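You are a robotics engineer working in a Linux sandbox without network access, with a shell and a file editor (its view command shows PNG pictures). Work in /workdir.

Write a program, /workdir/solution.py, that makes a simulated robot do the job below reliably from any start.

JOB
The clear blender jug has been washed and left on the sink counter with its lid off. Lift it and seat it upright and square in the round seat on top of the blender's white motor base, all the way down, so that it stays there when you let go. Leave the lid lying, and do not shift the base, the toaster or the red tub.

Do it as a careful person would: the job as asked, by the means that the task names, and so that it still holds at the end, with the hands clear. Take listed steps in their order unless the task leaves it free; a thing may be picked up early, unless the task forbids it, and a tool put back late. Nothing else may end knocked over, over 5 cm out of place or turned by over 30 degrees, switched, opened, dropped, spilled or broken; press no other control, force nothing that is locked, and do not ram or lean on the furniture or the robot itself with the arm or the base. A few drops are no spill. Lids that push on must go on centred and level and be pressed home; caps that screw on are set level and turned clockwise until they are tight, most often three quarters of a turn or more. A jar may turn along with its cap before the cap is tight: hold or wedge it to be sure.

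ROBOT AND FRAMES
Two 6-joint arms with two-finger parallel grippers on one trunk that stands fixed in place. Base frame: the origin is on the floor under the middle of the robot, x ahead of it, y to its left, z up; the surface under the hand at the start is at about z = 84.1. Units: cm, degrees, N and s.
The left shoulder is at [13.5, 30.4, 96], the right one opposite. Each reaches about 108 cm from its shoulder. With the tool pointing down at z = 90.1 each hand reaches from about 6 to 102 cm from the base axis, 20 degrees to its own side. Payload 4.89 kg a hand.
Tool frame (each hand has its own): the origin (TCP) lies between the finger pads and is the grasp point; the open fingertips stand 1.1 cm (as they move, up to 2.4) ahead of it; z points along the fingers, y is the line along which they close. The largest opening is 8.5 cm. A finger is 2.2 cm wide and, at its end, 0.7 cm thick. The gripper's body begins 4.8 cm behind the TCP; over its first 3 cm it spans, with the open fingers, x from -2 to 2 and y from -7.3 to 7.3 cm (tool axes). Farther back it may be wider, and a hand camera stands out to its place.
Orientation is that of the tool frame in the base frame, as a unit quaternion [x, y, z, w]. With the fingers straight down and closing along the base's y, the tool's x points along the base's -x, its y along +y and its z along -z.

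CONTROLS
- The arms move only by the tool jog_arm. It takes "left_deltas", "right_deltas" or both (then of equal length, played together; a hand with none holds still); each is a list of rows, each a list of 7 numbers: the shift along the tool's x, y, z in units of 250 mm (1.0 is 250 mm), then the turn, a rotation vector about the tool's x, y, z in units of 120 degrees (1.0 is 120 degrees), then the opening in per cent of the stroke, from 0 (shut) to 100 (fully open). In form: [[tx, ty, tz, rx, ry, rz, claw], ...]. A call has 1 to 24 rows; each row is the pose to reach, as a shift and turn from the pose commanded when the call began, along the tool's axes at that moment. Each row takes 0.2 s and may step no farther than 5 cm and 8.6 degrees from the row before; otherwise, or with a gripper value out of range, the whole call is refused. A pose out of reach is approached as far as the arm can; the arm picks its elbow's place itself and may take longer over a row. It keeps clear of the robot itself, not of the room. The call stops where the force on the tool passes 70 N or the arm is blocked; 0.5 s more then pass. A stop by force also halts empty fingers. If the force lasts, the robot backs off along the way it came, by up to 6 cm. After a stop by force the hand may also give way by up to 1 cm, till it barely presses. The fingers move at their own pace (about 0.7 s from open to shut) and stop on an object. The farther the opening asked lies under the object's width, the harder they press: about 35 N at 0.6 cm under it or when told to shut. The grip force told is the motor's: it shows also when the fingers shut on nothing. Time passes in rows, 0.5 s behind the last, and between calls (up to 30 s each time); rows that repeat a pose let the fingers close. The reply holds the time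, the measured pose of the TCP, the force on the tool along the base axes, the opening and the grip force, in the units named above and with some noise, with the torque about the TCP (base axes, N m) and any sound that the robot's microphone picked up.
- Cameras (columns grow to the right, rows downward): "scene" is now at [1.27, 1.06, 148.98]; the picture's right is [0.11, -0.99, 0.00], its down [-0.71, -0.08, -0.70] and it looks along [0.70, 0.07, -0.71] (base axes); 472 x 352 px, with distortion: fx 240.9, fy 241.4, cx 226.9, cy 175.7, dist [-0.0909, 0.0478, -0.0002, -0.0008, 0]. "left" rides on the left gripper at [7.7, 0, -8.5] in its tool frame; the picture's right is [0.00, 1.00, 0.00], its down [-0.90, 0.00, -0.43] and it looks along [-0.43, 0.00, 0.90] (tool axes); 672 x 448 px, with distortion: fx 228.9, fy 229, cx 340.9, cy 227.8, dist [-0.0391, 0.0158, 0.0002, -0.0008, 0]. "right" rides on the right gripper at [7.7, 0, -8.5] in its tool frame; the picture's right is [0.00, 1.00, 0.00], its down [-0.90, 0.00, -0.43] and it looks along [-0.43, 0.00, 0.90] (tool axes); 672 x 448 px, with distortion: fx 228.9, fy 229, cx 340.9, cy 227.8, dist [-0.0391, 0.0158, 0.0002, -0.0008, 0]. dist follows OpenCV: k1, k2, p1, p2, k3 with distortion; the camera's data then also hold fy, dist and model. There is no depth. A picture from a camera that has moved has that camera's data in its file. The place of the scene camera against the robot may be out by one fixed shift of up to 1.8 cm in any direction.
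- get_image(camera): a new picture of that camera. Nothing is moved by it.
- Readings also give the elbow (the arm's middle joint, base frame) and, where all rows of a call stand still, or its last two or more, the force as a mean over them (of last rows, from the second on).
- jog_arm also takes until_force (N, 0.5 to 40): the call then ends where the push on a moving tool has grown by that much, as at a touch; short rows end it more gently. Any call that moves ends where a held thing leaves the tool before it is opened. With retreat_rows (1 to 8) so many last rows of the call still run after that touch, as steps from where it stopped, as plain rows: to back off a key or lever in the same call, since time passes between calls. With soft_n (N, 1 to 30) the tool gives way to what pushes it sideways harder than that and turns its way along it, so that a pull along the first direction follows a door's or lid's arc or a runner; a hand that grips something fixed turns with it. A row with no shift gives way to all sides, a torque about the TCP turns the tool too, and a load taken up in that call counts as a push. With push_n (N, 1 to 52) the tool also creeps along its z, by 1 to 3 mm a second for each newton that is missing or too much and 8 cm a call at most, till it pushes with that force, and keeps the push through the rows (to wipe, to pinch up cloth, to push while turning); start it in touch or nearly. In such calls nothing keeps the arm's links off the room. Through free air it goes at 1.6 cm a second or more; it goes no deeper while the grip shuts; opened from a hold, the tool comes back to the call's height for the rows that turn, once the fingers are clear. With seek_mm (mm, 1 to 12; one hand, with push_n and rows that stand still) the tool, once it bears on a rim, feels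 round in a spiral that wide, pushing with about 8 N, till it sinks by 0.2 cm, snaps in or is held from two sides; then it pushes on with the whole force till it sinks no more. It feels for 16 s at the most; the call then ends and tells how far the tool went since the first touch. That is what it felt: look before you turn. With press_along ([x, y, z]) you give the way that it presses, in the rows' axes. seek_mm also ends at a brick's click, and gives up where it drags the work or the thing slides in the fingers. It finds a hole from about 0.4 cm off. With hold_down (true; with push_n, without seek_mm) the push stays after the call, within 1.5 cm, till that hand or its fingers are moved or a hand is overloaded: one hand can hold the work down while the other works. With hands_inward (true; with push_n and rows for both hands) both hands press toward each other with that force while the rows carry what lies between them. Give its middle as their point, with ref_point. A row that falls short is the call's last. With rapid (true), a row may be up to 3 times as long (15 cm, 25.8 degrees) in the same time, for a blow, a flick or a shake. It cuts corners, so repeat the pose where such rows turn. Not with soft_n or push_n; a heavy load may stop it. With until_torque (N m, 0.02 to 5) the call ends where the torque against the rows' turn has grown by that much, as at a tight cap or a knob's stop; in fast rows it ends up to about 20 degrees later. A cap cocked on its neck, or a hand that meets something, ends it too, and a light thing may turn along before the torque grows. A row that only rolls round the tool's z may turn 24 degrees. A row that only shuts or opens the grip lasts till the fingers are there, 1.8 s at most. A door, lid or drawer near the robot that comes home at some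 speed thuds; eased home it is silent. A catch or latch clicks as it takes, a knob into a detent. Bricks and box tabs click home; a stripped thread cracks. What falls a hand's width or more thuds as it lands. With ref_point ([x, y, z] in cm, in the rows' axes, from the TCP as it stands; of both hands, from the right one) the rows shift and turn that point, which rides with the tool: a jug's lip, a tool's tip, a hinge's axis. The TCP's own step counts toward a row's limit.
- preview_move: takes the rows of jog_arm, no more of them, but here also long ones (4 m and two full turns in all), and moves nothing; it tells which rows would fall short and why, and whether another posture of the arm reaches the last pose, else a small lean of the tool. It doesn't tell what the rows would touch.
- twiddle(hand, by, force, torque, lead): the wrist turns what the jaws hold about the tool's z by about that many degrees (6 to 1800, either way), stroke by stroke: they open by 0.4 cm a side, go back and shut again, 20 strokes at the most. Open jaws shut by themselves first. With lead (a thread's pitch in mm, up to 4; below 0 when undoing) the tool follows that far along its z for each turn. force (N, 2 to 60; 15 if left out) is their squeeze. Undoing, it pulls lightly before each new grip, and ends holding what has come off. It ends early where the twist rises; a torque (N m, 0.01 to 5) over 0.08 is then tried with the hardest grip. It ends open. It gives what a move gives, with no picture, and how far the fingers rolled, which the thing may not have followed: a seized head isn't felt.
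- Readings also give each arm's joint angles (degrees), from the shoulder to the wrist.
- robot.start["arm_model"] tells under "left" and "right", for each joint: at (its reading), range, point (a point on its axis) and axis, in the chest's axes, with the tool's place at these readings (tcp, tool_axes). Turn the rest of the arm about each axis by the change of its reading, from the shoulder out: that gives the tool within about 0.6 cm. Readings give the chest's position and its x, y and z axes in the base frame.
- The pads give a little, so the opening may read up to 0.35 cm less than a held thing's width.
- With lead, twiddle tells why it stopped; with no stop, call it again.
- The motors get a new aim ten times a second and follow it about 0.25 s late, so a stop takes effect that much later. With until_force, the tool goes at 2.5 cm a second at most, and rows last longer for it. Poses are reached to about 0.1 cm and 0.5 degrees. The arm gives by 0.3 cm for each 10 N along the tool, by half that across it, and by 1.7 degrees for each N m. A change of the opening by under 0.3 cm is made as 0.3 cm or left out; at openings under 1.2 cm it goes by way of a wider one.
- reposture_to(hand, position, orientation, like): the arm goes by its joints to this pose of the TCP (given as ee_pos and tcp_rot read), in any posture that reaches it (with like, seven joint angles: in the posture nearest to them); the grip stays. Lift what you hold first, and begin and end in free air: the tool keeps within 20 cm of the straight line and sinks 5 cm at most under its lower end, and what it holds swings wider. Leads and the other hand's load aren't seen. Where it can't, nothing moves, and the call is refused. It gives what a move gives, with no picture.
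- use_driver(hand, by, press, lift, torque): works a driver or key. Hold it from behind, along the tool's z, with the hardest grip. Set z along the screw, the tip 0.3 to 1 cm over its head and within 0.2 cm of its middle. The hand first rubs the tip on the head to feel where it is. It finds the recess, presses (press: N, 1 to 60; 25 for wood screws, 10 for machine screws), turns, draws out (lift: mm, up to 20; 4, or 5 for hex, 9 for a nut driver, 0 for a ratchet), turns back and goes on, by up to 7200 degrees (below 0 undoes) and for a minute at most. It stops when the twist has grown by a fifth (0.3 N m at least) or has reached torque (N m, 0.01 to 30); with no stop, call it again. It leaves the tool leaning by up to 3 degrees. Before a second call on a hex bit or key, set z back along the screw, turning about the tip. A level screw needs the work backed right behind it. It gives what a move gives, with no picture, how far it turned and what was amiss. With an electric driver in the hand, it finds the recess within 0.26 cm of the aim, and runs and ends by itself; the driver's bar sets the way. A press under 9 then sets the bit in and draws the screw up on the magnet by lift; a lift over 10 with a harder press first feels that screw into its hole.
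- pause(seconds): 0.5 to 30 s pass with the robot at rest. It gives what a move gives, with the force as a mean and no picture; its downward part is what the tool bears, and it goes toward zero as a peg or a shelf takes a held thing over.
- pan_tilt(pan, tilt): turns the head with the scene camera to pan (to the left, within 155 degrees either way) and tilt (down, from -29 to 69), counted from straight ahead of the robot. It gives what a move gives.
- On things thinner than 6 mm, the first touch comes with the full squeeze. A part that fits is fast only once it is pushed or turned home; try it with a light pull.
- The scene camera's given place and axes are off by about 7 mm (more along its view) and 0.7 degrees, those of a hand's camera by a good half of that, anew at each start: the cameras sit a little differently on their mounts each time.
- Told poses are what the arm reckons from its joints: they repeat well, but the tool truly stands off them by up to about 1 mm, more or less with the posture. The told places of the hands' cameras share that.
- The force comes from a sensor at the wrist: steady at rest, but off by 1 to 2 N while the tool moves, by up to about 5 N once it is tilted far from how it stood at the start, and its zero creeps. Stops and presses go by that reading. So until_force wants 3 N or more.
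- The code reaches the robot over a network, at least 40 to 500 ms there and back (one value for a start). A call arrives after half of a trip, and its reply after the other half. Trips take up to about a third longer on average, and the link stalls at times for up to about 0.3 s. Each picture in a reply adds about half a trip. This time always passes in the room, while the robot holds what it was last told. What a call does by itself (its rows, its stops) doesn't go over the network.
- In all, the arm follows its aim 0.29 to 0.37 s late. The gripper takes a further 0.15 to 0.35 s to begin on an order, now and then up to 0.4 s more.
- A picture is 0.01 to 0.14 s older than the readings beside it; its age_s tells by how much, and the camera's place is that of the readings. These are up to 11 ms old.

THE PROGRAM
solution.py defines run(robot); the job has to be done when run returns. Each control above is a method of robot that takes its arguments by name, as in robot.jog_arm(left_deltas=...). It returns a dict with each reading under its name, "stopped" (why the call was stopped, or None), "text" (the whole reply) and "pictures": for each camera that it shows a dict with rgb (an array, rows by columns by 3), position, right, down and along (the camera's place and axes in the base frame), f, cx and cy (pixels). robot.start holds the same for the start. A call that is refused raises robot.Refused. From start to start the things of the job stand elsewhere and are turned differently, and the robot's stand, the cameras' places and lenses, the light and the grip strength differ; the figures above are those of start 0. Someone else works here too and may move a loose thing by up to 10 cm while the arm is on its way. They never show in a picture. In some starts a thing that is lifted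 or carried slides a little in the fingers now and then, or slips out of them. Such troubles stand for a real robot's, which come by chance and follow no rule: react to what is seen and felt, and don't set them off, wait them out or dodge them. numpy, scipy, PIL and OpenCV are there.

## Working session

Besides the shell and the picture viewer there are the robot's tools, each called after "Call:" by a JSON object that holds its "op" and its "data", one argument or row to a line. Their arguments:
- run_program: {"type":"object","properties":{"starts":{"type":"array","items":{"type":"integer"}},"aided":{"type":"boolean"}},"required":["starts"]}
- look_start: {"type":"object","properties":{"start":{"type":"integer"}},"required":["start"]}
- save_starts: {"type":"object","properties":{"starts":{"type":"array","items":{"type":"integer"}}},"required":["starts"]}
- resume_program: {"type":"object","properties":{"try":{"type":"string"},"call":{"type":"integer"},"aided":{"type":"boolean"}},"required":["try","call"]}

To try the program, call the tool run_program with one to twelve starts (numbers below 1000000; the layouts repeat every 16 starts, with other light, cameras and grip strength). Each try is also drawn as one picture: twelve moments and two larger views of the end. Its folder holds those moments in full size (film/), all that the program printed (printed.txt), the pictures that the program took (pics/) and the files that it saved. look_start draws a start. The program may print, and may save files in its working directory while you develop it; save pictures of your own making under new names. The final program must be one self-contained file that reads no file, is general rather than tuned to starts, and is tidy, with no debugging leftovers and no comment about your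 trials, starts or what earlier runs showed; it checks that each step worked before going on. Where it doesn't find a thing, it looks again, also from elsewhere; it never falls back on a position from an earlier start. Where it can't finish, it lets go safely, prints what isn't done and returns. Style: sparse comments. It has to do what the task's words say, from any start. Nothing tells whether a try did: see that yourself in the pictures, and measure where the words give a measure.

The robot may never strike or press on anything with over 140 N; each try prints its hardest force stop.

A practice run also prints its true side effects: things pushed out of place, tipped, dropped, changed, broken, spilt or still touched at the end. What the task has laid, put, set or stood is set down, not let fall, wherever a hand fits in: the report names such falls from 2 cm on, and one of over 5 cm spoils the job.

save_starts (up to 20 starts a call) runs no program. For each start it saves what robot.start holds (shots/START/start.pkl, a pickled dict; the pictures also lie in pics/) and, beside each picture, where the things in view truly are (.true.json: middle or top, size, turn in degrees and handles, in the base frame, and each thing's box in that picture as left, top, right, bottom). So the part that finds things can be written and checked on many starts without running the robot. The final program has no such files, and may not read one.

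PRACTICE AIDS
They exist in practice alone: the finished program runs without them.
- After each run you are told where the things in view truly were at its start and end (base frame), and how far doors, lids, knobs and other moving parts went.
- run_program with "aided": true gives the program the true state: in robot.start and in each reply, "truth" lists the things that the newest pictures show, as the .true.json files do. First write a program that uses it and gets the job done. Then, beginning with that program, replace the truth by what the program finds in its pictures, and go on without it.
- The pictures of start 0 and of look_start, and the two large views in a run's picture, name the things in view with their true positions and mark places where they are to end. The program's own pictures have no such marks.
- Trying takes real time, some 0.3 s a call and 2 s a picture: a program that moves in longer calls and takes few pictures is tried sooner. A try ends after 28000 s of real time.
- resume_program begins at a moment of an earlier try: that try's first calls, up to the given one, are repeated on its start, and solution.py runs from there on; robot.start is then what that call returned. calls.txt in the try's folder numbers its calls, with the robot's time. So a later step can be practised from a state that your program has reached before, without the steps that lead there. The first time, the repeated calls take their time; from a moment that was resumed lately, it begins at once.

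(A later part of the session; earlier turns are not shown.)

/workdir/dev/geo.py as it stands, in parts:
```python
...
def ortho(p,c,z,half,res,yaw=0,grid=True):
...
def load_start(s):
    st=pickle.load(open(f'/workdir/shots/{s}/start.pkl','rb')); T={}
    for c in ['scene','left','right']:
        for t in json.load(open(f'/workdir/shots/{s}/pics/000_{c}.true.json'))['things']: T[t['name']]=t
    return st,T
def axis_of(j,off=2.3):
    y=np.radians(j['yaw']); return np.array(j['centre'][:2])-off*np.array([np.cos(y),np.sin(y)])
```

View /workdir/dev/m.png

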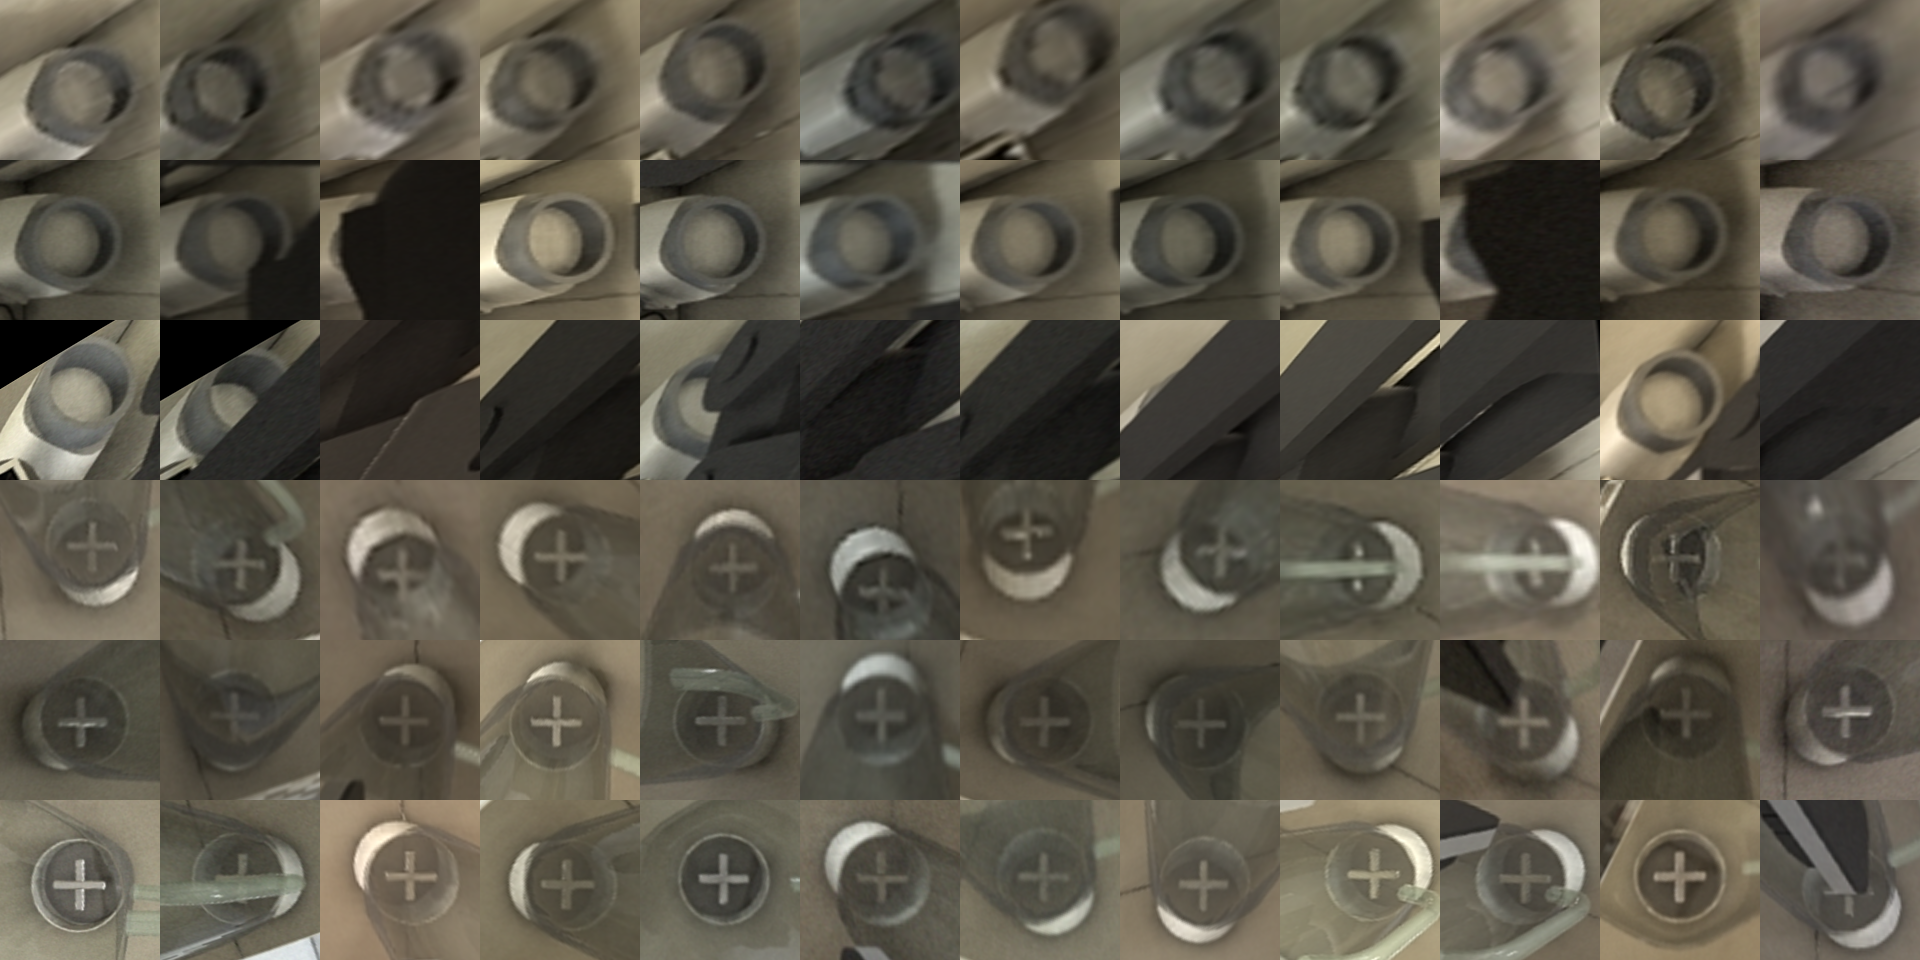

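```bash
cd /workdir; cat > dev/vis.py <<'E'
import cv2
import numpy as np

COUNTER = 84.1
BLADE_Z, COLLAR_Z, COLLAR_R = 2.6, 2.6, 4.4
SEAT_Z, SEAT_DEPTH, SEAT_IN, SEAT_OUT = 99.1, 1.5, 4.55, 5.4
UP = np.array([0., 0., 1.])


def heading(deg):
    a = np.radians(deg)
    return np.stack([np.cos(a), np.sin(a), np.zeros_like(a)], -1)


class View:
    def __init__(self, pic):
        self.pic = pic
        self.eye = np.array(pic['position'], float)
        self.axes = np.array([pic['right'], pic['down'], pic['along']], float)
        self.rgb = np.log(np.asarray(pic['rgb'], np.float32) + 12)
        self.grey = cv2.GaussianBlur(self.rgb.mean(2), (0, 0), 0.6)

    def project(self, points):
        c = (np.asarray(points) - self.eye) @ self.axes.T
        z = np.maximum(c[..., 2], 1e-3)
        x, y = c[..., 0] / z, c[..., 1] / z
        k1, k2, p1, p2, k3 = self.pic.get('dist', np.zeros(5))
        r = np.minimum(x * x + y * y, 4.0)
        g = 1 + r * (k1 + r * (k2 + r * k3))
        u = x * g + 2 * p1 * x * y + p2 * (r + 2 * x * x)
        v = y * g + p1 * (r + 2 * y * y) + 2 * p2 * x * y
        return np.stack([self.pic['f'] * u + self.pic['cx'], self.pic.get('fy', self.pic['f']) * v + self.pic['cy']], -1)

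    def sample(self, points, image=None):
        image = self.grey if image is None else image
        uv = np.clip(self.project(points), -9, 9999).astype(np.float32)
        flat = uv.reshape(-1, 1, 2) if uv.size < 60000 else uv.reshape(-1, uv.shape[-2], 2)
        out = cv2.remap(image, flat, None, cv2.INTER_LINEAR, borderMode=cv2.BORDER_CONSTANT, borderValue=(np.nan,) * 4)
        return out.reshape(uv.shape[:-1] + image.shape[2:])


def grid(x0, x1, y0, y1, z, step):
    x, y = np.meshgrid(np.arange(x0, x1, step), np.arange(y0, y1, step))
    return np.stack([x, y, np.full_like(x, z)], -1)


def shifted(image, offset, step):
    m = np.float32([[1, 0, -offset[0] / step], [0, 1, -offset[1] / step]])
    return cv2.warpAffine(image, m, image.shape[::-1], borderValue=np.nan)


def peaks(score, count, gap):
    score = np.nan_to_num(score, nan=-9.0)
    found = []
    for _ in range(count):
        i, j = np.unravel_index(score.argmax(), score.shape)
        found.append((float(score[i, j]), i, j))
        score[max(0, i - gap):i + gap + 1, max(0, j - gap):j + gap + 1] = -9
    return found


def blade_map(view, pts, step):
    top = view.sample(pts)
    best, turn = np.full(top.shape, -9.0), np.zeros(top.shape)
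    for yaw in np.arange(0, 90, 10.):
        arms, gaps, ends = [], [], []
        for k in range(4):
            u, d = heading(yaw + 90 * k), heading(yaw + 45 + 90 * k)
            arms.append((shifted(top, 1.1 * u, step) + shifted(top, 1.8 * u, step)) / 2)
            gaps.append((shifted(top, 1.7 * d, step) + shifted(top, 2.6 * d, step)) / 2)
            ends.append(shifted(top, 3.3 * u, step))
        arms, gaps, ends = np.array(arms), np.array(gaps), np.array(ends)
        ridge = arms - np.maximum(gaps, np.roll(gaps, 1, 0))
        score = np.minimum(ridge.min(0) + ridge.mean(0), 2 * (arms - ends).mean(0)) / 2
        score = np.minimum(score, top - gaps.mean(0)) - 0.3 * gaps.std(0)
        better = score > best
        best[better], turn[better] = score[better], yaw
    return best, turn


def seat_map(view, pts):
    to_eye = view.eye - pts
    slant = to_eye / to_eye[..., 2:] * [1, 1, 0]
    near = slant / (np.linalg.norm(slant, axis=-1, keepdims=True) + 1e-6)
    side = np.cross(UP, near)
    middle = pts + slant * SEAT_DEPTH / 2
    blue = cv2.GaussianBlur(view.rgb[..., 2] - view.rgb[..., 0], (0, 0), 1.0)
    both = np.dstack([view.grey, blue])
    ring = np.array([view.sample(pts + 4.8 * (near * np.cos(a) + side * np.sin(a)), both) for a in np.radians(np.arange(0, 360, 30))])
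    floor = np.array([view.sample(middle + d, both) for d in (0, 1.5 * near, -1.5 * near, 2 * side, -2 * side)])
    body = np.array([view.sample(pts + 6.8 * near + k * side - h * UP, both) for k in (-2, 2) for h in (5, 8)])
    dark = ring[..., 0].mean(0) + ring[..., 0].std(0)
    inner = floor[..., 0].mean(0) - 2 * floor[..., 0].std(0) - dark
    white = body[..., 0].mean(0) - body[..., 0].std(0) - dark
    tint = ring[..., 1].mean(0) - floor[..., 1].mean(0)
    return inner, white, tint, floor[..., 0].mean(0) - ring[..., 0].mean(0)
E
cat > dev/t1.py <<'E'
import sys,time; sys.path.insert(0,'dev')
import geo
from vis import *
np.set_printoptions(precision=2,suppress=True,linewidth=200)
for s in range(0,56):
    st,T=geo.load_start(s); c=geo.axis_of(T['blender jug']); seat=T['blender seat']['top']
    out=f'{s:2d}'
    for cam in ['scene','left','right']:
        v=View(st['pictures'][cam]); pts=grid(15,85,-45,75,COUNTER+BLADE_Z,.3)
        m,turn=blade_map(v,pts,.3); d=np.linalg.norm(pts[...,:2]-c,axis=-1)
        out+=' | %.2f %.2f'%(m[d<3].max(),m[d>5].max())
    out+='   '
    for cam in ['scene','left']:
        v=View(st['pictures'][cam]); pts=grid(40,110,-30,85,SEAT_Z,.6)
        a,b,t,e=seat_map(v,pts); d=np.linalg.norm(pts[...,:2]-seat[:2],axis=-1)
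        i=np.unravel_index(np.nanargmax(np.where(d<5,np.nan_to_num(a,nan=-9),-9)),d.shape)
        m=np.nan_to_num(np.minimum(np.minimum(a+.1,b),t*3),nan=-9)
        out+=' | in %.2f wh %.2f ti %.2f e %.2f :: %.2f %.2f'%(a[i],b[i],t[i],e[i],m[d<5].max(),m[d>7].max())
    print(out)
E
time python3 dev/t1.py
```

```text
 0 | 0.14 0.33 | 0.35 0.36 | 0.44 0.24    | in 0.13 wh 0.15 ti 0.07 e 0.41 :: 0.16 0.13 | in 0.17 wh 0.48 ti 0.07 e 0.51 :: 0.21 0.07
 1 | 0.10 0.23 | 0.10 0.26 | 0.01 0.30    | in 0.11 wh 0.22 ti 0.04 e 0.29 :: 0.14 0.20 | in 0.08 wh 0.44 ti 0.06 e 0.62 :: 0.18 0.12
 2 | 0.11 0.18 | 0.52 0.19 | 0.30 0.15    | in 0.18 wh 0.45 ti 0.01 e 0.38 :: 0.06 0.10 | in 0.21 wh 0.45 ti 0.04 e 0.50 :: 0.19 0.09
 3 | 0.15 0.21 | 0.45 0.23 | 0.17 0.17    | in 0.10 wh 0.34 ti 0.03 e 0.32 :: 0.10 0.18 | in 0.17 wh 0.46 ti 0.07 e 0.48 :: 0.22 0.13
 4 | 0.17 0.30 | 0.21 0.29 | 0.50 0.23    | in 0.13 wh 0.17 ti 0.06 e 0.33 :: 0.17 0.04 | in 0.19 wh 0.52 ti 0.07 e 0.49 :: 0.24 0.05
 5 | 0.09 0.26 | 0.26 0.26 | 0.26 0.16    | in 0.22 wh 0.25 ti -0.00 e 0.41 :: -0.00 0.19 | in 0.18 wh 0.44 ti 0.08 e 0.51 :: 0.25 0.05
 6 | 0.23 0.23 | 0.29 0.35 | 0.18 0.18    | in 0.09 wh 0.24 ti 0.03 e 0.30 :: 0.10 0.05 | in 0.19 wh 0.52 ti 0.04 e 0.59 :: 0.16 0.09
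 7 | 0.09 0.20 | 0.20 0.18 | 0.19 0.17    | in 0.13 wh 0.09 ti 0.04 e 0.27 :: 0.12 0.06 | in 0.17 wh 0.43 ti 0.10 e 0.48 :: 0.27 0.06
 8 | 0.14 0.17 | 0.15 0.30 | 0.22 0.15    | in 0.09 wh -0.08 ti 0.05 e 0.32 :: 0.03 0.06 | in 0.14 wh 0.15 ti 0.06 e 0.47 :: 0.15 0.10
 9 | 0.17 0.23 | 0.22 0.19 | 0.24 0.16    | in 0.13 wh 0.14 ti 0.05 e 0.34 :: 0.14 0.18 | in 0.25 wh 0.45 ti 0.07 e 0.57 :: 0.25 0.08
10 | 0.00 0.23 | 0.21 0.55 | 0.39 0.19    | in 0.10 wh 0.11 ti 0.04 e 0.28 :: 0.12 0.06 | in 0.21 wh 0.33 ti 0.06 e 0.46 :: 0.24 0.04
11 | 0.01 0.26 | 0.41 0.19 | 0.22 0.17    | in 0.17 wh 0.29 ti -0.01 e 0.36 :: -0.01 0.17 | in 0.24 wh 0.57 ti 0.04 e 0.74 :: 0.20 0.13
12 | 0.09 0.30 | 0.09 0.23 | 0.47 0.20    | in 0.15 wh 0.05 ti 0.04 e 0.43 :: 0.10 0.12 | in 0.18 wh 0.48 ti 0.08 e 0.46 :: 0.24 0.19
13 | 0.22 0.23 | 0.17 0.15 | 0.21 0.14    | in 0.12 wh 0.19 ti 0.01 e 0.33 :: 0.08 0.28 | in 0.17 wh 0.30 ti 0.08 e 0.46 :: 0.25 0.06
14 | 0.18 0.21 | 0.43 0.21 | 0.27 0.18    | in 0.17 wh 0.14 ti 0.04 e 0.37 :: 0.13 0.34 | in 0.21 wh 0.48 ti 0.06 e 0.50 :: 0.23 0.08
15 | 0.12 0.30 | 0.17 0.26 | 0.51 0.16    | in 0.15 wh -0.08 ti 0.05 e 0.39 :: 0.10 0.07 | in 0.19 wh 0.40 ti 0.08 e 0.45 :: 0.24 0.11
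16 | 0.13 0.26 | 0.31 0.27 | 0.48 0.26    | in 0.14 wh 0.35 ti 0.04 e 0.33 :: 0.14 0.12 | in 0.19 wh 0.41 ti 0.07 e 0.51 :: 0.25 0.18
17 | 0.19 0.17 | 0.05 0.17 | 0.05 0.24    | in 0.15 wh 0.24 ti 0.02 e 0.36 :: 0.07 0.14 | in 0.19 wh 0.40 ti 0.07 e 0.53 :: 0.21 0.13
18 | 0.01 0.16 | 0.17 0.20 | 0.25 0.14    | in 0.08 wh 0.22 ti -0.00 e 0.34 :: 0.03 0.16 | in -0.02 wh 1.43 ti 0.01 e 0.01 :: 0.06 0.15
19 | 0.19 0.20 | 0.35 0.24 | 0.21 0.21    | in 0.10 wh 0.21 ti 0.03 e 0.33 :: 0.10 0.21 | in 0.18 wh 0.51 ti 0.09 e 0.49 :: 0.26 0.05
20 | 0.16 0.33 | 0.15 0.29 | 0.51 0.28    | in 0.13 wh 0.12 ti 0.05 e 0.42 :: 0.14 0.05 | in 0.19 wh 0.44 ti 0.09 e 0.54 :: 0.26 0.22
21 | 0.07 0.25 | 0.19 0.29 | 0.20 0.17    | in 0.11 wh 0.35 ti 0.06 e 0.32 :: 0.18 0.28 | in 0.12 wh 0.48 ti 0.11 e 0.37 :: 0.22 0.04
22 | 0.20 0.30 | 0.20 0.13 | 0.17 0.19    | in 0.11 wh -0.82 ti -0.06 e 0.38 :: 0.05 0.06 | in 0.14 wh 0.41 ti 0.08 e 0.42 :: 0.24 0.08
23 | 0.13 0.22 | 0.16 0.18 | 0.22 0.14    | in 0.18 wh 0.12 ti 0.01 e 0.36 :: 0.03 0.08 | in 0.19 wh 0.50 ti 0.08 e 0.50 :: 0.26 0.05
24 | 0.20 0.16 | 0.14 0.25 | 0.27 0.18    | in 0.24 wh 0.19 ti -0.00 e 0.42 :: 0.00 0.11 | in 0.27 wh 0.46 ti 0.08 e 0.59 :: 0.23 0.05
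25 | 0.18 0.24 | 0.31 0.18 | 0.18 0.18    | in 0.18 wh 0.47 ti 0.04 e 0.36 :: 0.12 0.18 | in -0.02 wh 1.44 ti -0.01 e 0.07 :: 0.05 0.13
26 | 0.10 0.42 | 0.21 0.29 | 0.50 0.33    | in 0.20 wh -0.03 ti 0.07 e 0.47 :: 0.16 0.11 | in 0.17 wh 0.48 ti 0.08 e 0.50 :: 0.23 0.07
27 | 0.00 0.17 | 0.43 0.22 | 0.14 0.19    | in 0.16 wh 0.34 ti 0.00 e 0.37 :: 0.04 0.20 | in 0.21 wh 0.44 ti 0.06 e 0.54 :: 0.24 0.03
28 | 0.08 0.21 | 0.30 0.30 | 0.49 0.23    | in 0.08 wh 0.02 ti 0.05 e 0.35 :: 0.09 0.06 | in 0.17 wh 0.35 ti 0.09 e 0.47 :: 0.26 0.06
29 | 0.26 0.16 | 0.15 0.23 | 0.18 0.17    | in 0.15 wh 0.33 ti 0.02 e 0.42 :: 0.07 0.05 | in 0.22 wh 0.43 ti 0.06 e 0.55 :: 0.21 0.06
30 | 0.19 0.25 | 0.18 0.20 | 0.21 0.20    | in 0.05 wh 0.07 ti 0.04 e 0.19 :: 0.09 0.14 | in 0.10 wh 0.44 ti -0.05 e 0.58 :: 0.01 0.12
31 | 0.17 0.38 | 0.31 0.31 | 0.49 0.29    | in 0.16 wh 0.07 ti 0.05 e 0.43 :: 0.14 0.04 | in 0.18 wh 0.46 ti 0.06 e 0.47 :: 0.26 0.10
32 | 0.16 0.36 | 0.39 0.27 | 0.54 0.22    | in 0.09 wh 0.04 ti 0.06 e 0.41 :: 0.11 0.17 | in 0.21 wh 0.46 ti 0.08 e 0.45 :: 0.26 0.07
33 | 0.16 0.17 | 0.19 0.11 | 0.13 0.18    | in 0.13 wh 0.18 ti 0.02 e 0.38 :: 0.08 0.20 | in 0.16 wh 0.33 ti 0.06 e 0.45 :: 0.22 0.07
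34 | 0.16 0.24 | 0.33 0.22 | 0.25 0.18    | in 0.20 wh 0.30 ti 0.01 e 0.39 :: 0.03 0.17 | in 0.07 wh 0.59 ti -0.05 e 0.64 :: 0.03 0.17
35 | 0.12 0.24 | 0.38 0.22 | 0.17 0.16    | in 0.14 wh 0.19 ti 0.05 e 0.25 :: 0.14 0.13 | in 0.17 wh 0.50 ti 0.10 e 0.51 :: 0.27 0.05
36 | 0.15 0.28 | 0.28 0.31 | 0.54 0.16    | in 0.14 wh 0.17 ti 0.07 e 0.44 :: 0.18 0.15 | in 0.21 wh 0.52 ti 0.08 e 0.53 :: 0.25 0.13
37 | 0.01 0.16 | 0.33 0.20 | 0.21 0.13    | in 0.15 wh 0.18 ti 0.02 e 0.27 :: 0.07 0.11 | in -0.03 wh 0.68 ti 0.01 e 0.02 :: 0.03 0.05
38 | 0.17 0.20 | 0.36 0.15 | 0.18 0.20    | in 0.12 wh 0.29 ti 0.02 e 0.30 :: 0.06 0.06 | in 0.18 wh 0.48 ti 0.08 e 0.54 :: 0.27 0.11
39 | 0.15 0.25 | 0.20 0.24 | 0.20 0.17    | in 0.10 wh 0.09 ti 0.05 e 0.33 :: 0.14 0.08 | in 0.16 wh 0.46 ti 0.08 e 0.50 :: 0.25 0.06
40 | 0.07 0.16 | 0.16 0.30 | 0.29 0.29    | in 0.09 wh 0.06 ti 0.03 e 0.27 :: 0.07 0.06 | in 0.16 wh 0.28 ti 0.08 e 0.42 :: 0.25 0.06
41 | 0.12 0.17 | 0.19 0.33 | 0.24 0.18    | in 0.07 wh 0.01 ti 0.04 e 0.26 :: 0.06 0.09 | in 0.21 wh 0.30 ti 0.07 e 0.48 :: 0.21 0.13
42 | 0.04 0.31 | 0.42 0.25 | 0.54 0.18    | in 0.03 wh -0.01 ti 0.07 e 0.24 :: 0.05 0.13 | in 0.16 wh 0.47 ti 0.08 e 0.46 :: 0.24 0.10
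43 | 0.05 0.18 | 0.43 0.21 | 0.29 0.20    | in 0.16 wh 0.33 ti 0.02 e 0.29 :: 0.07 0.15 | in 0.18 wh 0.53 ti 0.06 e 0.49 :: 0.24 0.16
44 | 0.07 0.30 | 0.40 0.24 | 0.46 0.21    | in 0.14 wh 0.29 ti 0.04 e 0.37 :: 0.14 0.15 | in 0.22 wh 0.47 ti 0.07 e 0.54 :: 0.24 0.05
45 | 0.26 0.16 | 0.17 0.21 | 0.15 0.15    | in 0.10 wh 0.32 ti 0.06 e 0.29 :: 0.18 0.08 | in 0.10 wh 0.44 ti 0.06 e 0.69 :: 0.17 0.12
46 | 0.15 0.15 | 0.43 0.20 | 0.25 0.18    | in 0.10 wh 0.18 ti 0.03 e 0.31 :: 0.10 0.18 | in 0.18 wh 0.30 ti 0.05 e 0.49 :: 0.23 0.08
47 | 0.11 0.29 | 0.36 0.23 | 0.47 0.27    | in 0.10 wh 0.08 ti 0.06 e 0.32 :: 0.16 0.05 | in 0.22 wh 0.43 ti 0.08 e 0.49 :: 0.29 0.04
48 | 0.11 0.27 | 0.34 0.29 | 0.44 0.21    | in 0.08 wh 0.30 ti 0.04 e 0.33 :: 0.12 0.04 | in 0.19 wh 0.47 ti 0.09 e 0.51 :: 0.26 0.05
49 | 0.18 0.19 | 0.07 0.12 | 0.21 0.30    | in 0.09 wh 0.24 ti 0.01 e 0.31 :: 0.08 0.21 | in 0.17 wh 0.35 ti 0.08 e 0.48 :: 0.23 0.07
50 | 0.06 0.18 | 0.32 0.20 | 0.31 0.18    | in 0.08 wh 0.04 ti 0.03 e 0.24 :: 0.09 0.18 | in 0.24 wh 0.38 ti 0.03 e 0.59 :: 0.18 0.08
51 | 0.12 0.16 | 0.30 0.15 | 0.14 0.14    | in 0.15 wh 0.16 ti 0.02 e 0.29 :: 0.06 0.08 | in 0.18 wh 0.74 ti 0.03 e 0.74 :: 0.08 0.09
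52 | 0.10 0.36 | 0.10 0.25 | 0.52 0.25    | in 0.14 wh 0.03 ti 0.06 e 0.39 :: 0.13 0.04 | in 0.20 wh 0.42 ti 0.07 e 0.47 :: 0.25 0.06
53 | 0.09 0.17 | 0.36 0.27 | 0.25 0.13    | in 0.13 wh 0.21 ti 0.02 e 0.33 :: 0.08 0.08 | in 0.18 wh 0.45 ti 0.07 e 0.47 :: 0.25 0.13
54 | 0.12 0.28 | 0.22 0.30 | 0.11 0.15    | in 0.05 wh 0.14 ti 0.03 e 0.26 :: 0.10 0.08 | in 0.18 wh 0.44 ti 0.09 e 0.46 :: 0.27 0.07
55 | 0.19 0.24 | 0.18 0.21 | 0.27 0.16    | in 0.09 wh -0.04 ti 0.06 e 0.34 :: 0.10 0.15 | in 0.21 wh 0.32 ti 0.03 e 0.62 :: 0.24 0.05
real	0m19.760s
user	0m18.957s
sys	0m0.896s
```

```bash
cd /workdir; python3 - <<'E'
s=open('dev/vis.py').read()
s=s[:s.index('def shifted')]+s[s.index('def peaks'):s.index('def blade_map')]+s[s.index('def seat_map'):]
s+='''

def blade_maps(view, pts, step):
    top = view.sample(pts)
    hidden = np.isnan(top)
    top = np.where(hidden, 0, top - np.nanmean(view.grey)).astype(np.float32)
    n = int(3.6 / step)
    y, x = np.mgrid[-n:n + 1, -n:n + 1] * step
    disc = (np.hypot(x, y) < 3.5).astype(np.float32)
    disc /= disc.sum()
    spread = np.sqrt(np.maximum(cv2.filter2D(top * top, -1, disc) - cv2.filter2D(top, -1, disc) ** 2, 0) + 0.02 ** 2)
    maps = []
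    for yaw in np.radians(np.arange(0, 90, 7.5)):
        a, b = np.abs(x * np.cos(yaw) + y * np.sin(yaw)), np.abs(y * np.cos(yaw) - x * np.sin(yaw))
        cross = np.clip((0.4 - np.minimum(a, b)) / 0.6 + 0.5, 0, 1) * np.clip((2.45 - np.maximum(a, b)) / 0.6 + 0.5, 0, 1)
        cross -= (cross * disc).sum()
        cross /= np.sqrt((cross * cross * disc).sum())
        maps.append(cv2.filter2D(top, -1, np.float32(cross * disc)) / spread)
    return np.array(maps) * (cv2.dilate(np.uint8(hidden), np.uint8(disc > 0)) == 0)


def soft(value, scale):
    return np.nan_to_num(value / np.sqrt(scale * scale + value * value))


def climb(score, start, steps, rounds=4):
    best, steps = np.array(start, float), np.array(steps, float)
    moves = np.stack(np.meshgrid(*[np.arange(-2, 3.)] * len(steps)), -1).reshape(-1, len(steps))
    for _ in range(rounds):
        trials = best + moves @ steps
        values = score(trials)
        best, steps = trials[values.argmax()], steps / 2
    return best, float(values.max())


def ring_score(view, centres, frame, radius=COLLAR_R):
    out = heading(np.arange(0, 360, 5.)) @ frame.T
    gap = 1.7 * np.linalg.norm(centres[0] - view.eye) / view.pic['f']
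    a, b, c = (view.sample(centres[:, None] + r * out) for r in (radius - gap, radius, radius + gap))
    return soft(b - (a + c) / 2 - 0.25 * np.abs(a - c), 0.1).mean(1)


def cross_score(view, centres, frame, drop=0.0):
    arms = heading(np.repeat([0., 90, 180, 270], 5)) @ frame.T
    along = arms * np.tile(np.linspace(0.8, 2.2, 5), 4)[:, None] + drop * frame[:, 2]
    across = np.cross(frame[:, 2], arms)
    a, b, c, d = (view.sample(centres[:, None] + along + k * across) for k in (-0.62, -0.16, 0.16, 0.62))
    return (soft(b - a, 0.15) + soft(c - d, 0.15)).mean(1) / 2


def seat_score(view, centres, radius=SEAT_IN, depth=SEAT_DEPTH):
    out = heading(np.arange(0, 360, 5.))
    to_eye = view.eye - centres[0]
    facing = (to_eye - radius * out)[:, None] @ out[:, :, None]
    far = facing[:, 0, 0] < 0
    slant = (to_eye - radius * out) / to_eye[2]
    wall = -depth * (slant * out).sum(1)
    gap = np.linalg.norm(to_eye) / view.pic['f']
    lip = wall > 2 * gap
    edge = np.concatenate([radius * out - depth * far[:, None] * UP, radius * out[lip]])
    normal = np.concatenate([out, -out[lip]])
    a, b = (view.sample(centres[:, None] + edge + k * gap * normal) for k in (-1, 1))
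    return soft(a - b, 0.2).mean(1)


def spin(yaw):
    u = heading(float(yaw))
    return np.column_stack([u, np.cross(UP, u), UP])


def sight(view, point, lateral, depth):
    ray = (point - view.eye) / (view.eye[2] - point[2])
    return np.array([[lateral, 0, 0], [0, lateral, 0], depth * ray])
'''
open('dev/vis.py','w').write(s)
E
cat > dev/t2.py <<'E'
import sys,time,pickle; sys.path.insert(0,'dev')
import geo
from vis import *
np.set_printoptions(precision=2,suppress=True,linewidth=200)
for r in ['002_start0','005_start0','005_start1','005_start2','005_start3']:
    S=pickle.load(open(f'runs/{r}/shots.pkl','rb'))
    for s in S:
        tag,p,T=s[:3]; v=View(p); out=f'{r} {tag:8s}'
        if 'blender jug' in T and T['blender jug']['tilt']<3 and tag not in('mid','mid2','seat','touch_scene','scene','start'):
            j=T['blender jug']; z0=j['centre'][2]-10.75
            c=np.r_[geo.axis_of(j),z0+2.6]; F=spin(j['yaw'])
            if np.linalg.norm(c-v.eye)<48:
                a,sa=climb(lambda c:ring_score(v,c,F),c,sight(v,c,.2,.4),6)
                b,sb=climb(lambda c:cross_score(v,c,F),c,sight(v,c,.2,0)[:2].tolist()+[[0,0,0]],6)
                out+=f' eye-c {v.eye-c} ring {(a-c)} {sa:.2f} cross {b-c} {sb:.2f}'
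        if tag in('mid','mid2','seat') or (r[:3]=='002' and 'blender' in T and tag=='left'):
            c=np.array(T['blender seat']['top'])+[0,0,1.5]
            a,sa=climb(lambda c:seat_score(v,c),c,sight(v,c,.2,.4),6)
            b,sb=climb(lambda c:seat_score(v,c),c,sight(v,c,.2,.0),6)
            out+=f' SEAT eye-c {v.eye-c} {a-c} {sa:.2f} fixed z {b-c} {sb:.2f}'
        if len(out)>25: print(out)
E
time python3 dev/t2.py
```

```text
002_start0 left     eye-c [-5.9   7.58 43.59] ring [0.05 0.13 0.33] 0.89 cross [0.06 0.16 0.  ] 0.97
002_start0 left     eye-c [-4.93 -2.41 35.59] ring [0.21 0.04 0.06] 0.92 cross [0.18 0.   0.  ] 0.97
002_start0 left     eye-c [-2.54  7.6  33.68] ring [ 0.69 -0.04 -0.65] -0.01 cross [ 0.49 -0.08  0.  ] 0.21
002_start0 left     SEAT eye-c [-30.6  -10.04  23.19] [ 2.29  0.94 -1.53] 0.56 fixed z [-0.06  0.33  0.  ] 0.47
002_start0 left     SEAT eye-c [-20.53  -4.01  17.13] [ 1.66  0.53 -1.05] 0.54 fixed z [0.13 0.28 0.  ] 0.42
002_start0 left     SEAT eye-c [-15.59  -3.04  10.11] [ 1.02  0.3  -0.41] 0.45 fixed z [0.18 0.19 0.  ] 0.41
002_start0 left     eye-c [19.26 37.02 18.13] ring [0.89 2.43 1.58] 0.00 cross [-0.79 -0.79  0.  ] 0.00 SEAT eye-c [-23.38  -3.89   5.78] [ 0.41  0.27 -0.03] 0.34 fixed z [0.29 0.26 0.  ] 0.34
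002_start0 right    eye-c [ -6.25 -27.32  22.22] ring [-0.08 -0.35 -0.01] 0.44 cross [-0.11 -0.79  0.  ] 0.61
005_start0 mid      SEAT eye-c [-35.75 -18.08  32.3 ] [ 0.03 -0.06 -0.26] 0.40 fixed z [-0.26 -0.19  0.  ] 0.40
005_start0 mid2     SEAT eye-c [-22.74  -8.75  34.36] [ 1.44  0.14 -1.58] 0.67 fixed z [ 0.31 -0.38  0.  ] 0.43
005_start0 seat     SEAT eye-c [-6.16  6.04 30.97] [ 0.61 -0.7  -1.58] 0.65 fixed z [ 0.14 -0.38  0.  ] 0.31
005_start0 pre14    eye-c [-8.69 -0.27 41.33] ring [ 0.11 -0.15  0.35] 0.87 cross [ 0.16 -0.14  0.  ] 0.96
005_start0 pre7     eye-c [-8.62 -0.23 34.33] ring [ 0.18 -0.19  0.16] 0.85 cross [ 0.19 -0.19  0.  ] 0.97
005_start0 pre7     eye-c [-8.63 -0.22 34.33] ring [ 0.18 -0.18  0.14] 0.86 cross [ 0.21 -0.18  0.  ] 0.97
005_start0 at       eye-c [-8.65 -0.22 27.28] ring [ 0.2  -0.25 -0.03] 0.70 cross [ 0.18 -0.26  0.  ] 0.97
005_start0 shut     eye-c [-8.68 -0.24 27.28] ring [ 0.28 -0.25 -0.09] 0.63 cross [ 0.2  -0.24  0.  ] 0.97
005_start0 up3      eye-c [-8.36 -0.22 29.71] ring [-0.08 -0.34 -0.19] 0.58 cross [-0.16 -0.35  0.  ] 0.96
005_start0 up19     eye-c [-8.53 -0.52 30.06] ring [-0.06 -0.19 -0.11] 0.57 cross [-0.06 -0.27  0.  ] 0.64
005_start1 mid      SEAT eye-c [-35.63 -18.    32.39] [-1.2  -1.61  1.58] 0.20 fixed z [ 0.79 -0.64  0.  ] 0.16
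005_start1 mid2     SEAT eye-c [-22.73  -8.55  34.4 ] [ 0.68  1.02 -1.58] 0.48 fixed z [-0.64 -0.02  0.  ] 0.30
005_start1 seat     SEAT eye-c [-6.16  6.23 30.99] [ 0.01  0.08 -1.35] 0.65 fixed z [-0.27  0.38  0.  ] 0.49
005_start1 pre14    eye-c [-8.54  2.02 41.31] ring [-0.81  0.12  0.6 ] 0.85 cross [-0.67  0.09  0.  ] 0.96
005_start1 pre7     eye-c [-8.49  2.02 34.35] ring [-0.72  0.15  0.58] 0.77 cross [-0.58  0.09  0.  ] 0.97
005_start1 pre7     eye-c [-8.49  2.03 34.37] ring [-0.74  0.15  0.5 ] 0.76 cross [-0.59  0.11  0.  ] 0.97
005_start1 at       eye-c [-8.44  2.05 27.36] ring [-0.62  0.2   0.34] 0.67 cross [-0.5   0.18  0.  ] 0.97
005_start1 shut     eye-c [-8.57  2.05 27.35] ring [-0.76  0.17  0.49] 0.63 cross [-0.58  0.17  0.  ] 0.96
005_start1 up3      eye-c [-8.35  2.04 27.53] ring [ 0.03 -0.42  0.96] -0.02 cross [-0.65  0.16  0.  ] 0.75
005_start1 up19     eye-c [-8.38  2.   27.45] ring [-0.03 -0.46  1.18] -0.02 cross [-0.47  0.01  0.  ] 0.39
005_start1 near     eye-c [-6.62  6.38 27.25] ring [-0.39  0.5   0.38] 0.36 cross [-0.29  0.28  0.  ] 0.83
005_start1 over     eye-c [-6.64  6.33 27.29] ring [-0.44  0.41  0.36] 0.56 cross [-0.33  0.32  0.  ] 0.85
005_start1 touch    eye-c [-6.66  6.37 27.24] ring [-0.39  0.45  0.25] 0.63 cross [-0.43  0.42  0.  ] 0.93
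005_start1 more     eye-c [-6.64  6.34 27.25] ring [-0.3   0.48  0.3 ] 0.64 cross [-0.32  0.44  0.  ] 0.93
005_start1 open     eye-c [-6.84  6.38 27.25] ring [-0.56  0.51  0.33] 0.61 cross [-0.6   0.52  0.  ] 0.78
005_start1 away     eye-c [-7.91  4.18 33.45] ring [-0.57  0.51  0.1 ] 0.83 cross [-0.63  0.47  0.  ] 0.94
005_start2 mid      SEAT eye-c [-35.68 -18.08  32.33] [ 1.5   1.07 -0.71] 0.36 fixed z [0.49 0.64 0.  ] 0.35
005_start2 mid2     SEAT eye-c [-22.75  -8.68  34.44] [ 1.47  0.33 -1.55] 0.65 fixed z [ 0.36 -0.08  0.  ] 0.49
005_start2 seat     SEAT eye-c [-6.18  6.03 31.02] [ 0.54 -0.75 -0.97] 0.65 fixed z [ 0.28 -0.52  0.  ] 0.56
005_start2 pre14    eye-c [-7.5   4.49 41.34] ring [-0.08  0.01  1.19] 0.76 cross [ 0.16 -0.04  0.  ] 0.95
005_start2 pre7     eye-c [-7.48  4.52 34.33] ring [-0.04  0.04  0.99] 0.81 cross [ 0.12 -0.02  0.  ] 0.96
005_start2 pre7     eye-c [-7.48  4.53 34.34] ring [-0.04  0.03  0.98] 0.80 cross [ 0.14 -0.02  0.  ] 0.96
005_start2 at       eye-c [-7.44  4.55 27.34] ring [0.06 0.01 0.71] 0.58 cross [ 0.24 -0.04  0.  ] 0.97
005_start2 shut     eye-c [-7.45  4.55 27.36] ring [0.04 0.02 0.83] 0.51 cross [ 0.24 -0.04  0.  ] 0.97
005_start2 up3      eye-c [-7.26  4.42 27.44] ring [-0.01 -0.    0.71] 0.42 cross [ 0.17 -0.01  0.  ] 0.84
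005_start2 up19     eye-c [-7.33  4.41 27.44] ring [-0.11  0.    0.75] 0.41 cross [ 0.16 -0.09  0.  ] 0.67
005_start2 near     eye-c [-6.66  6.12 27.24] ring [0.1  0.06 0.91] 0.35 cross [ 0.43 -0.23  0.  ] 0.79
005_start2 over     eye-c [-6.64  6.07 27.2 ] ring [ 0.15 -0.09  0.7 ] 0.42 cross [ 0.39 -0.22  0.  ] 0.88
005_start2 touch    eye-c [-6.64  6.07 27.27] ring [ 0.25 -0.12  0.62] 0.45 cross [ 0.36 -0.21  0.  ] 0.92
005_start2 more     eye-c [-6.58  6.12 27.29] ring [0.21 0.02 0.7 ] 0.46 cross [ 0.31 -0.12  0.  ] 0.93
005_start2 open     eye-c [-6.7   6.06 27.29] ring [ 0.08 -0.07  0.6 ] 0.45 cross [ 0.21 -0.19  0.  ] 0.92
005_start2 away     eye-c [-7.78  3.89 33.47] ring [ 0.02 -0.1   0.6 ] 0.82 cross [ 0.09 -0.11  0.  ] 0.94
005_start3 mid      SEAT eye-c [-35.64 -18.15  32.29] [0.31 0.21 0.42] 0.36 fixed z [0.78 0.5  0.  ] 0.36
005_start3 mid2     SEAT eye-c [-22.74  -8.6   34.3 ] [ 1.66  0.44 -1.36] 0.59 fixed z [ 0.67 -0.01  0.  ] 0.46
005_start3 seat     SEAT eye-c [-6.19  6.16 30.93] [ 0.49 -0.69 -0.81] 0.60 fixed z [ 0.29 -0.44  0.  ] 0.57
005_start3 pre14    eye-c [-2.64  8.21 41.31] ring [ 0.18 -0.02  1.26] 0.85 cross [ 0.32 -0.19  0.  ] 0.97
005_start3 pre7     eye-c [-2.76  8.26 34.28] ring [0.17 0.03 1.2 ] 0.81 cross [ 0.24 -0.25  0.  ] 0.97
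005_start3 pre7     eye-c [-2.76  8.26 34.3 ] ring [0.16 0.05 1.17] 0.83 cross [ 0.23 -0.24  0.  ] 0.97
005_start3 at       eye-c [-2.73  8.24 27.33] ring [0.15 0.05 1.1 ] 0.65 cross [ 0.31 -0.19  0.  ] 0.97
005_start3 shut     eye-c [-2.73  8.15 27.32] ring [0.09 0.03 1.13] 0.65 cross [ 0.22 -0.22  0.  ] 0.97
005_start3 up3      eye-c [-2.62  8.03 27.53] ring [-0.04  0.17  1.07] 0.53 cross [ 0.12 -0.12  0.  ] 0.84
005_start3 up19     eye-c [-2.63  7.98 27.56] ring [-0.04  0.13  1.12] 0.52 cross [ 0.15 -0.25  0.  ] 0.54
005_start3 near     eye-c [-6.49  6.21 28.21] ring [-0.06  0.07  1.29] 0.39 cross [ 0.22 -0.31  0.  ] 0.84
005_start3 over     eye-c [-6.5   6.27 28.17] ring [-0.09  0.06  1.16] 0.46 cross [ 0.19 -0.2   0.  ] 0.92
005_start3 touch    eye-c [-6.6   6.16 28.14] ring [ 0.01 -0.04  1.03] 0.50 cross [ 0.19 -0.23  0.  ] 0.95
005_start3 more     eye-c [-6.6   6.14 28.13] ring [ 0.13 -0.04  0.98] 0.51 cross [ 0.29 -0.23  0.  ] 0.94
005_start3 open     eye-c [-6.71  6.29 28.13] ring [0.03 0.05 0.87] 0.50 cross [ 0.2  -0.09  0.  ] 0.94
005_start3 away     eye-c [-7.86  4.18 34.34] ring [0.01 0.04 0.96] 0.87 cross [ 0.17 -0.04  0.  ] 0.95
real	0m1.486s
user	0m1.489s
sys	0m0.068s
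```

```bash
cd /workdir; sed -i 's/^BLADE_Z, COLLAR_Z, COLLAR_R = .*/BLADE_Z, COLLAR_Z, COLLAR_R = 2.5, 2.5, 4.49/' dev/vis.py; cat > dev/t3.py <<'E'
import sys,time,pickle; sys.path.insert(0,'dev')
import geo
from vis import *
np.set_printoptions(precision=2,suppress=True,linewidth=200)
V=[];ims=[]
for r in ['002_start0','005_start0','005_start1','005_start2','005_start3']:
    S=pickle.load(open(f'runs/{r}/shots.pkl','rb'))
    for i,s in enumerate(S):
        tag,p,T=s[:3]
        if tag in('seat',) or (r[:3]=='002' and i in(3,4,5)):
            V.append((View(p),np.array(T['blender seat']['top'])+[0,0,1.5])); ims.append(geo.ortho(p,V[-1][1],99.1,7,35))
for rad in [4.2,4.3,4.4,4.5]:
    for dep in [1.5,1.8,2.1,2.4]:
        res=[climb(lambda c:seat_score(v,c,rad,dep),c,sight(v,c,.2,.6),6) for v,c in V]
        print(rad,dep,np.array([a[2]-99.1 for a,_ in res]),np.array([b for _,b in res]),'%.3f'%np.mean([b for _,b in res]))
cv2.imwrite('dev/m.png',np.clip(np.hstack(ims[3:])*1.6,0,255).astype(np.uint8))
E
time python3 dev/t3.py
```

```text
4.2 1.5 [0.04 0.26 0.36 0.52 1.16 1.48 1.69] [0.57 0.54 0.44 0.67 0.66 0.65 0.61] 0.589
4.2 1.8 [-0.28  0.19  0.67  0.69  1.33  1.63  1.69] [0.52 0.44 0.33 0.68 0.66 0.63 0.62] 0.553
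4.2 2.1 [1.33 0.22 0.22 0.62 1.57 1.59 1.78] [0.43 0.42 0.3  0.66 0.64 0.61 0.6 ] 0.525
4.2 2.4 [1.37 0.24 0.41 0.92 1.69 1.69 2.03] [0.42 0.39 0.26 0.66 0.64 0.6  0.59] 0.506
4.3 1.5 [-0.47 -0.09  0.15 -0.21  0.47  0.73  0.99] [0.57 0.54 0.45 0.67 0.66 0.65 0.6 ] 0.589
4.3 1.8 [-0.73 -0.19  0.45  0.06  0.53  0.98  1.09] [0.53 0.46 0.33 0.68 0.66 0.63 0.61] 0.557
4.3 2.1 [ 0.81 -0.19  0.13 -0.11  0.86  0.92  1.12] [0.43 0.43 0.3  0.66 0.64 0.61 0.6 ] 0.527
4.3 2.4 [ 0.86 -0.19  0.04  0.23  0.94  0.98  1.28] [0.42 0.39 0.26 0.65 0.64 0.6  0.59] 0.508
4.4 1.5 [-1.01 -0.49 -0.11 -0.97 -0.34  0.13  0.26] [0.57 0.54 0.45 0.66 0.65 0.64 0.6 ] 0.589
4.4 1.8 [-1.31 -0.58 -0.11 -0.84 -0.17  0.22  0.39] [0.54 0.48 0.34 0.68 0.66 0.63 0.61] 0.562
4.4 2.1 [ 0.3  -0.6  -0.04 -0.86  0.19  0.21  0.38] [0.43 0.43 0.31 0.68 0.64 0.61 0.6 ] 0.528
4.4 2.4 [ 0.34 -0.58  0.22 -0.73  0.26  0.22  0.52] [0.42 0.4  0.26 0.66 0.64 0.6  0.59] 0.511
4.5 1.5 [-1.58 -0.86 -0.32 -1.71 -0.99 -0.67 -0.39] [0.56 0.54 0.45 0.66 0.65 0.65 0.6 ] 0.587
4.5 1.8 [-1.84 -0.96 -0.47 -1.69 -0.92 -0.49 -0.45] [0.55 0.5  0.35 0.68 0.65 0.63 0.61] 0.568
4.5 2.1 [-0.28 -0.96  0.02 -1.54 -0.52 -0.49 -0.3 ] [0.42 0.42 0.31 0.68 0.64 0.61 0.6 ] 0.528
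4.5 2.4 [-0.19 -0.94  0.   -1.52 -0.47 -0.47 -0.24] [0.43 0.41 0.26 0.66 0.64 0.61 0.61] 0.515
real	0m1.200s
user	0m1.177s
sys	0m0.131s
```

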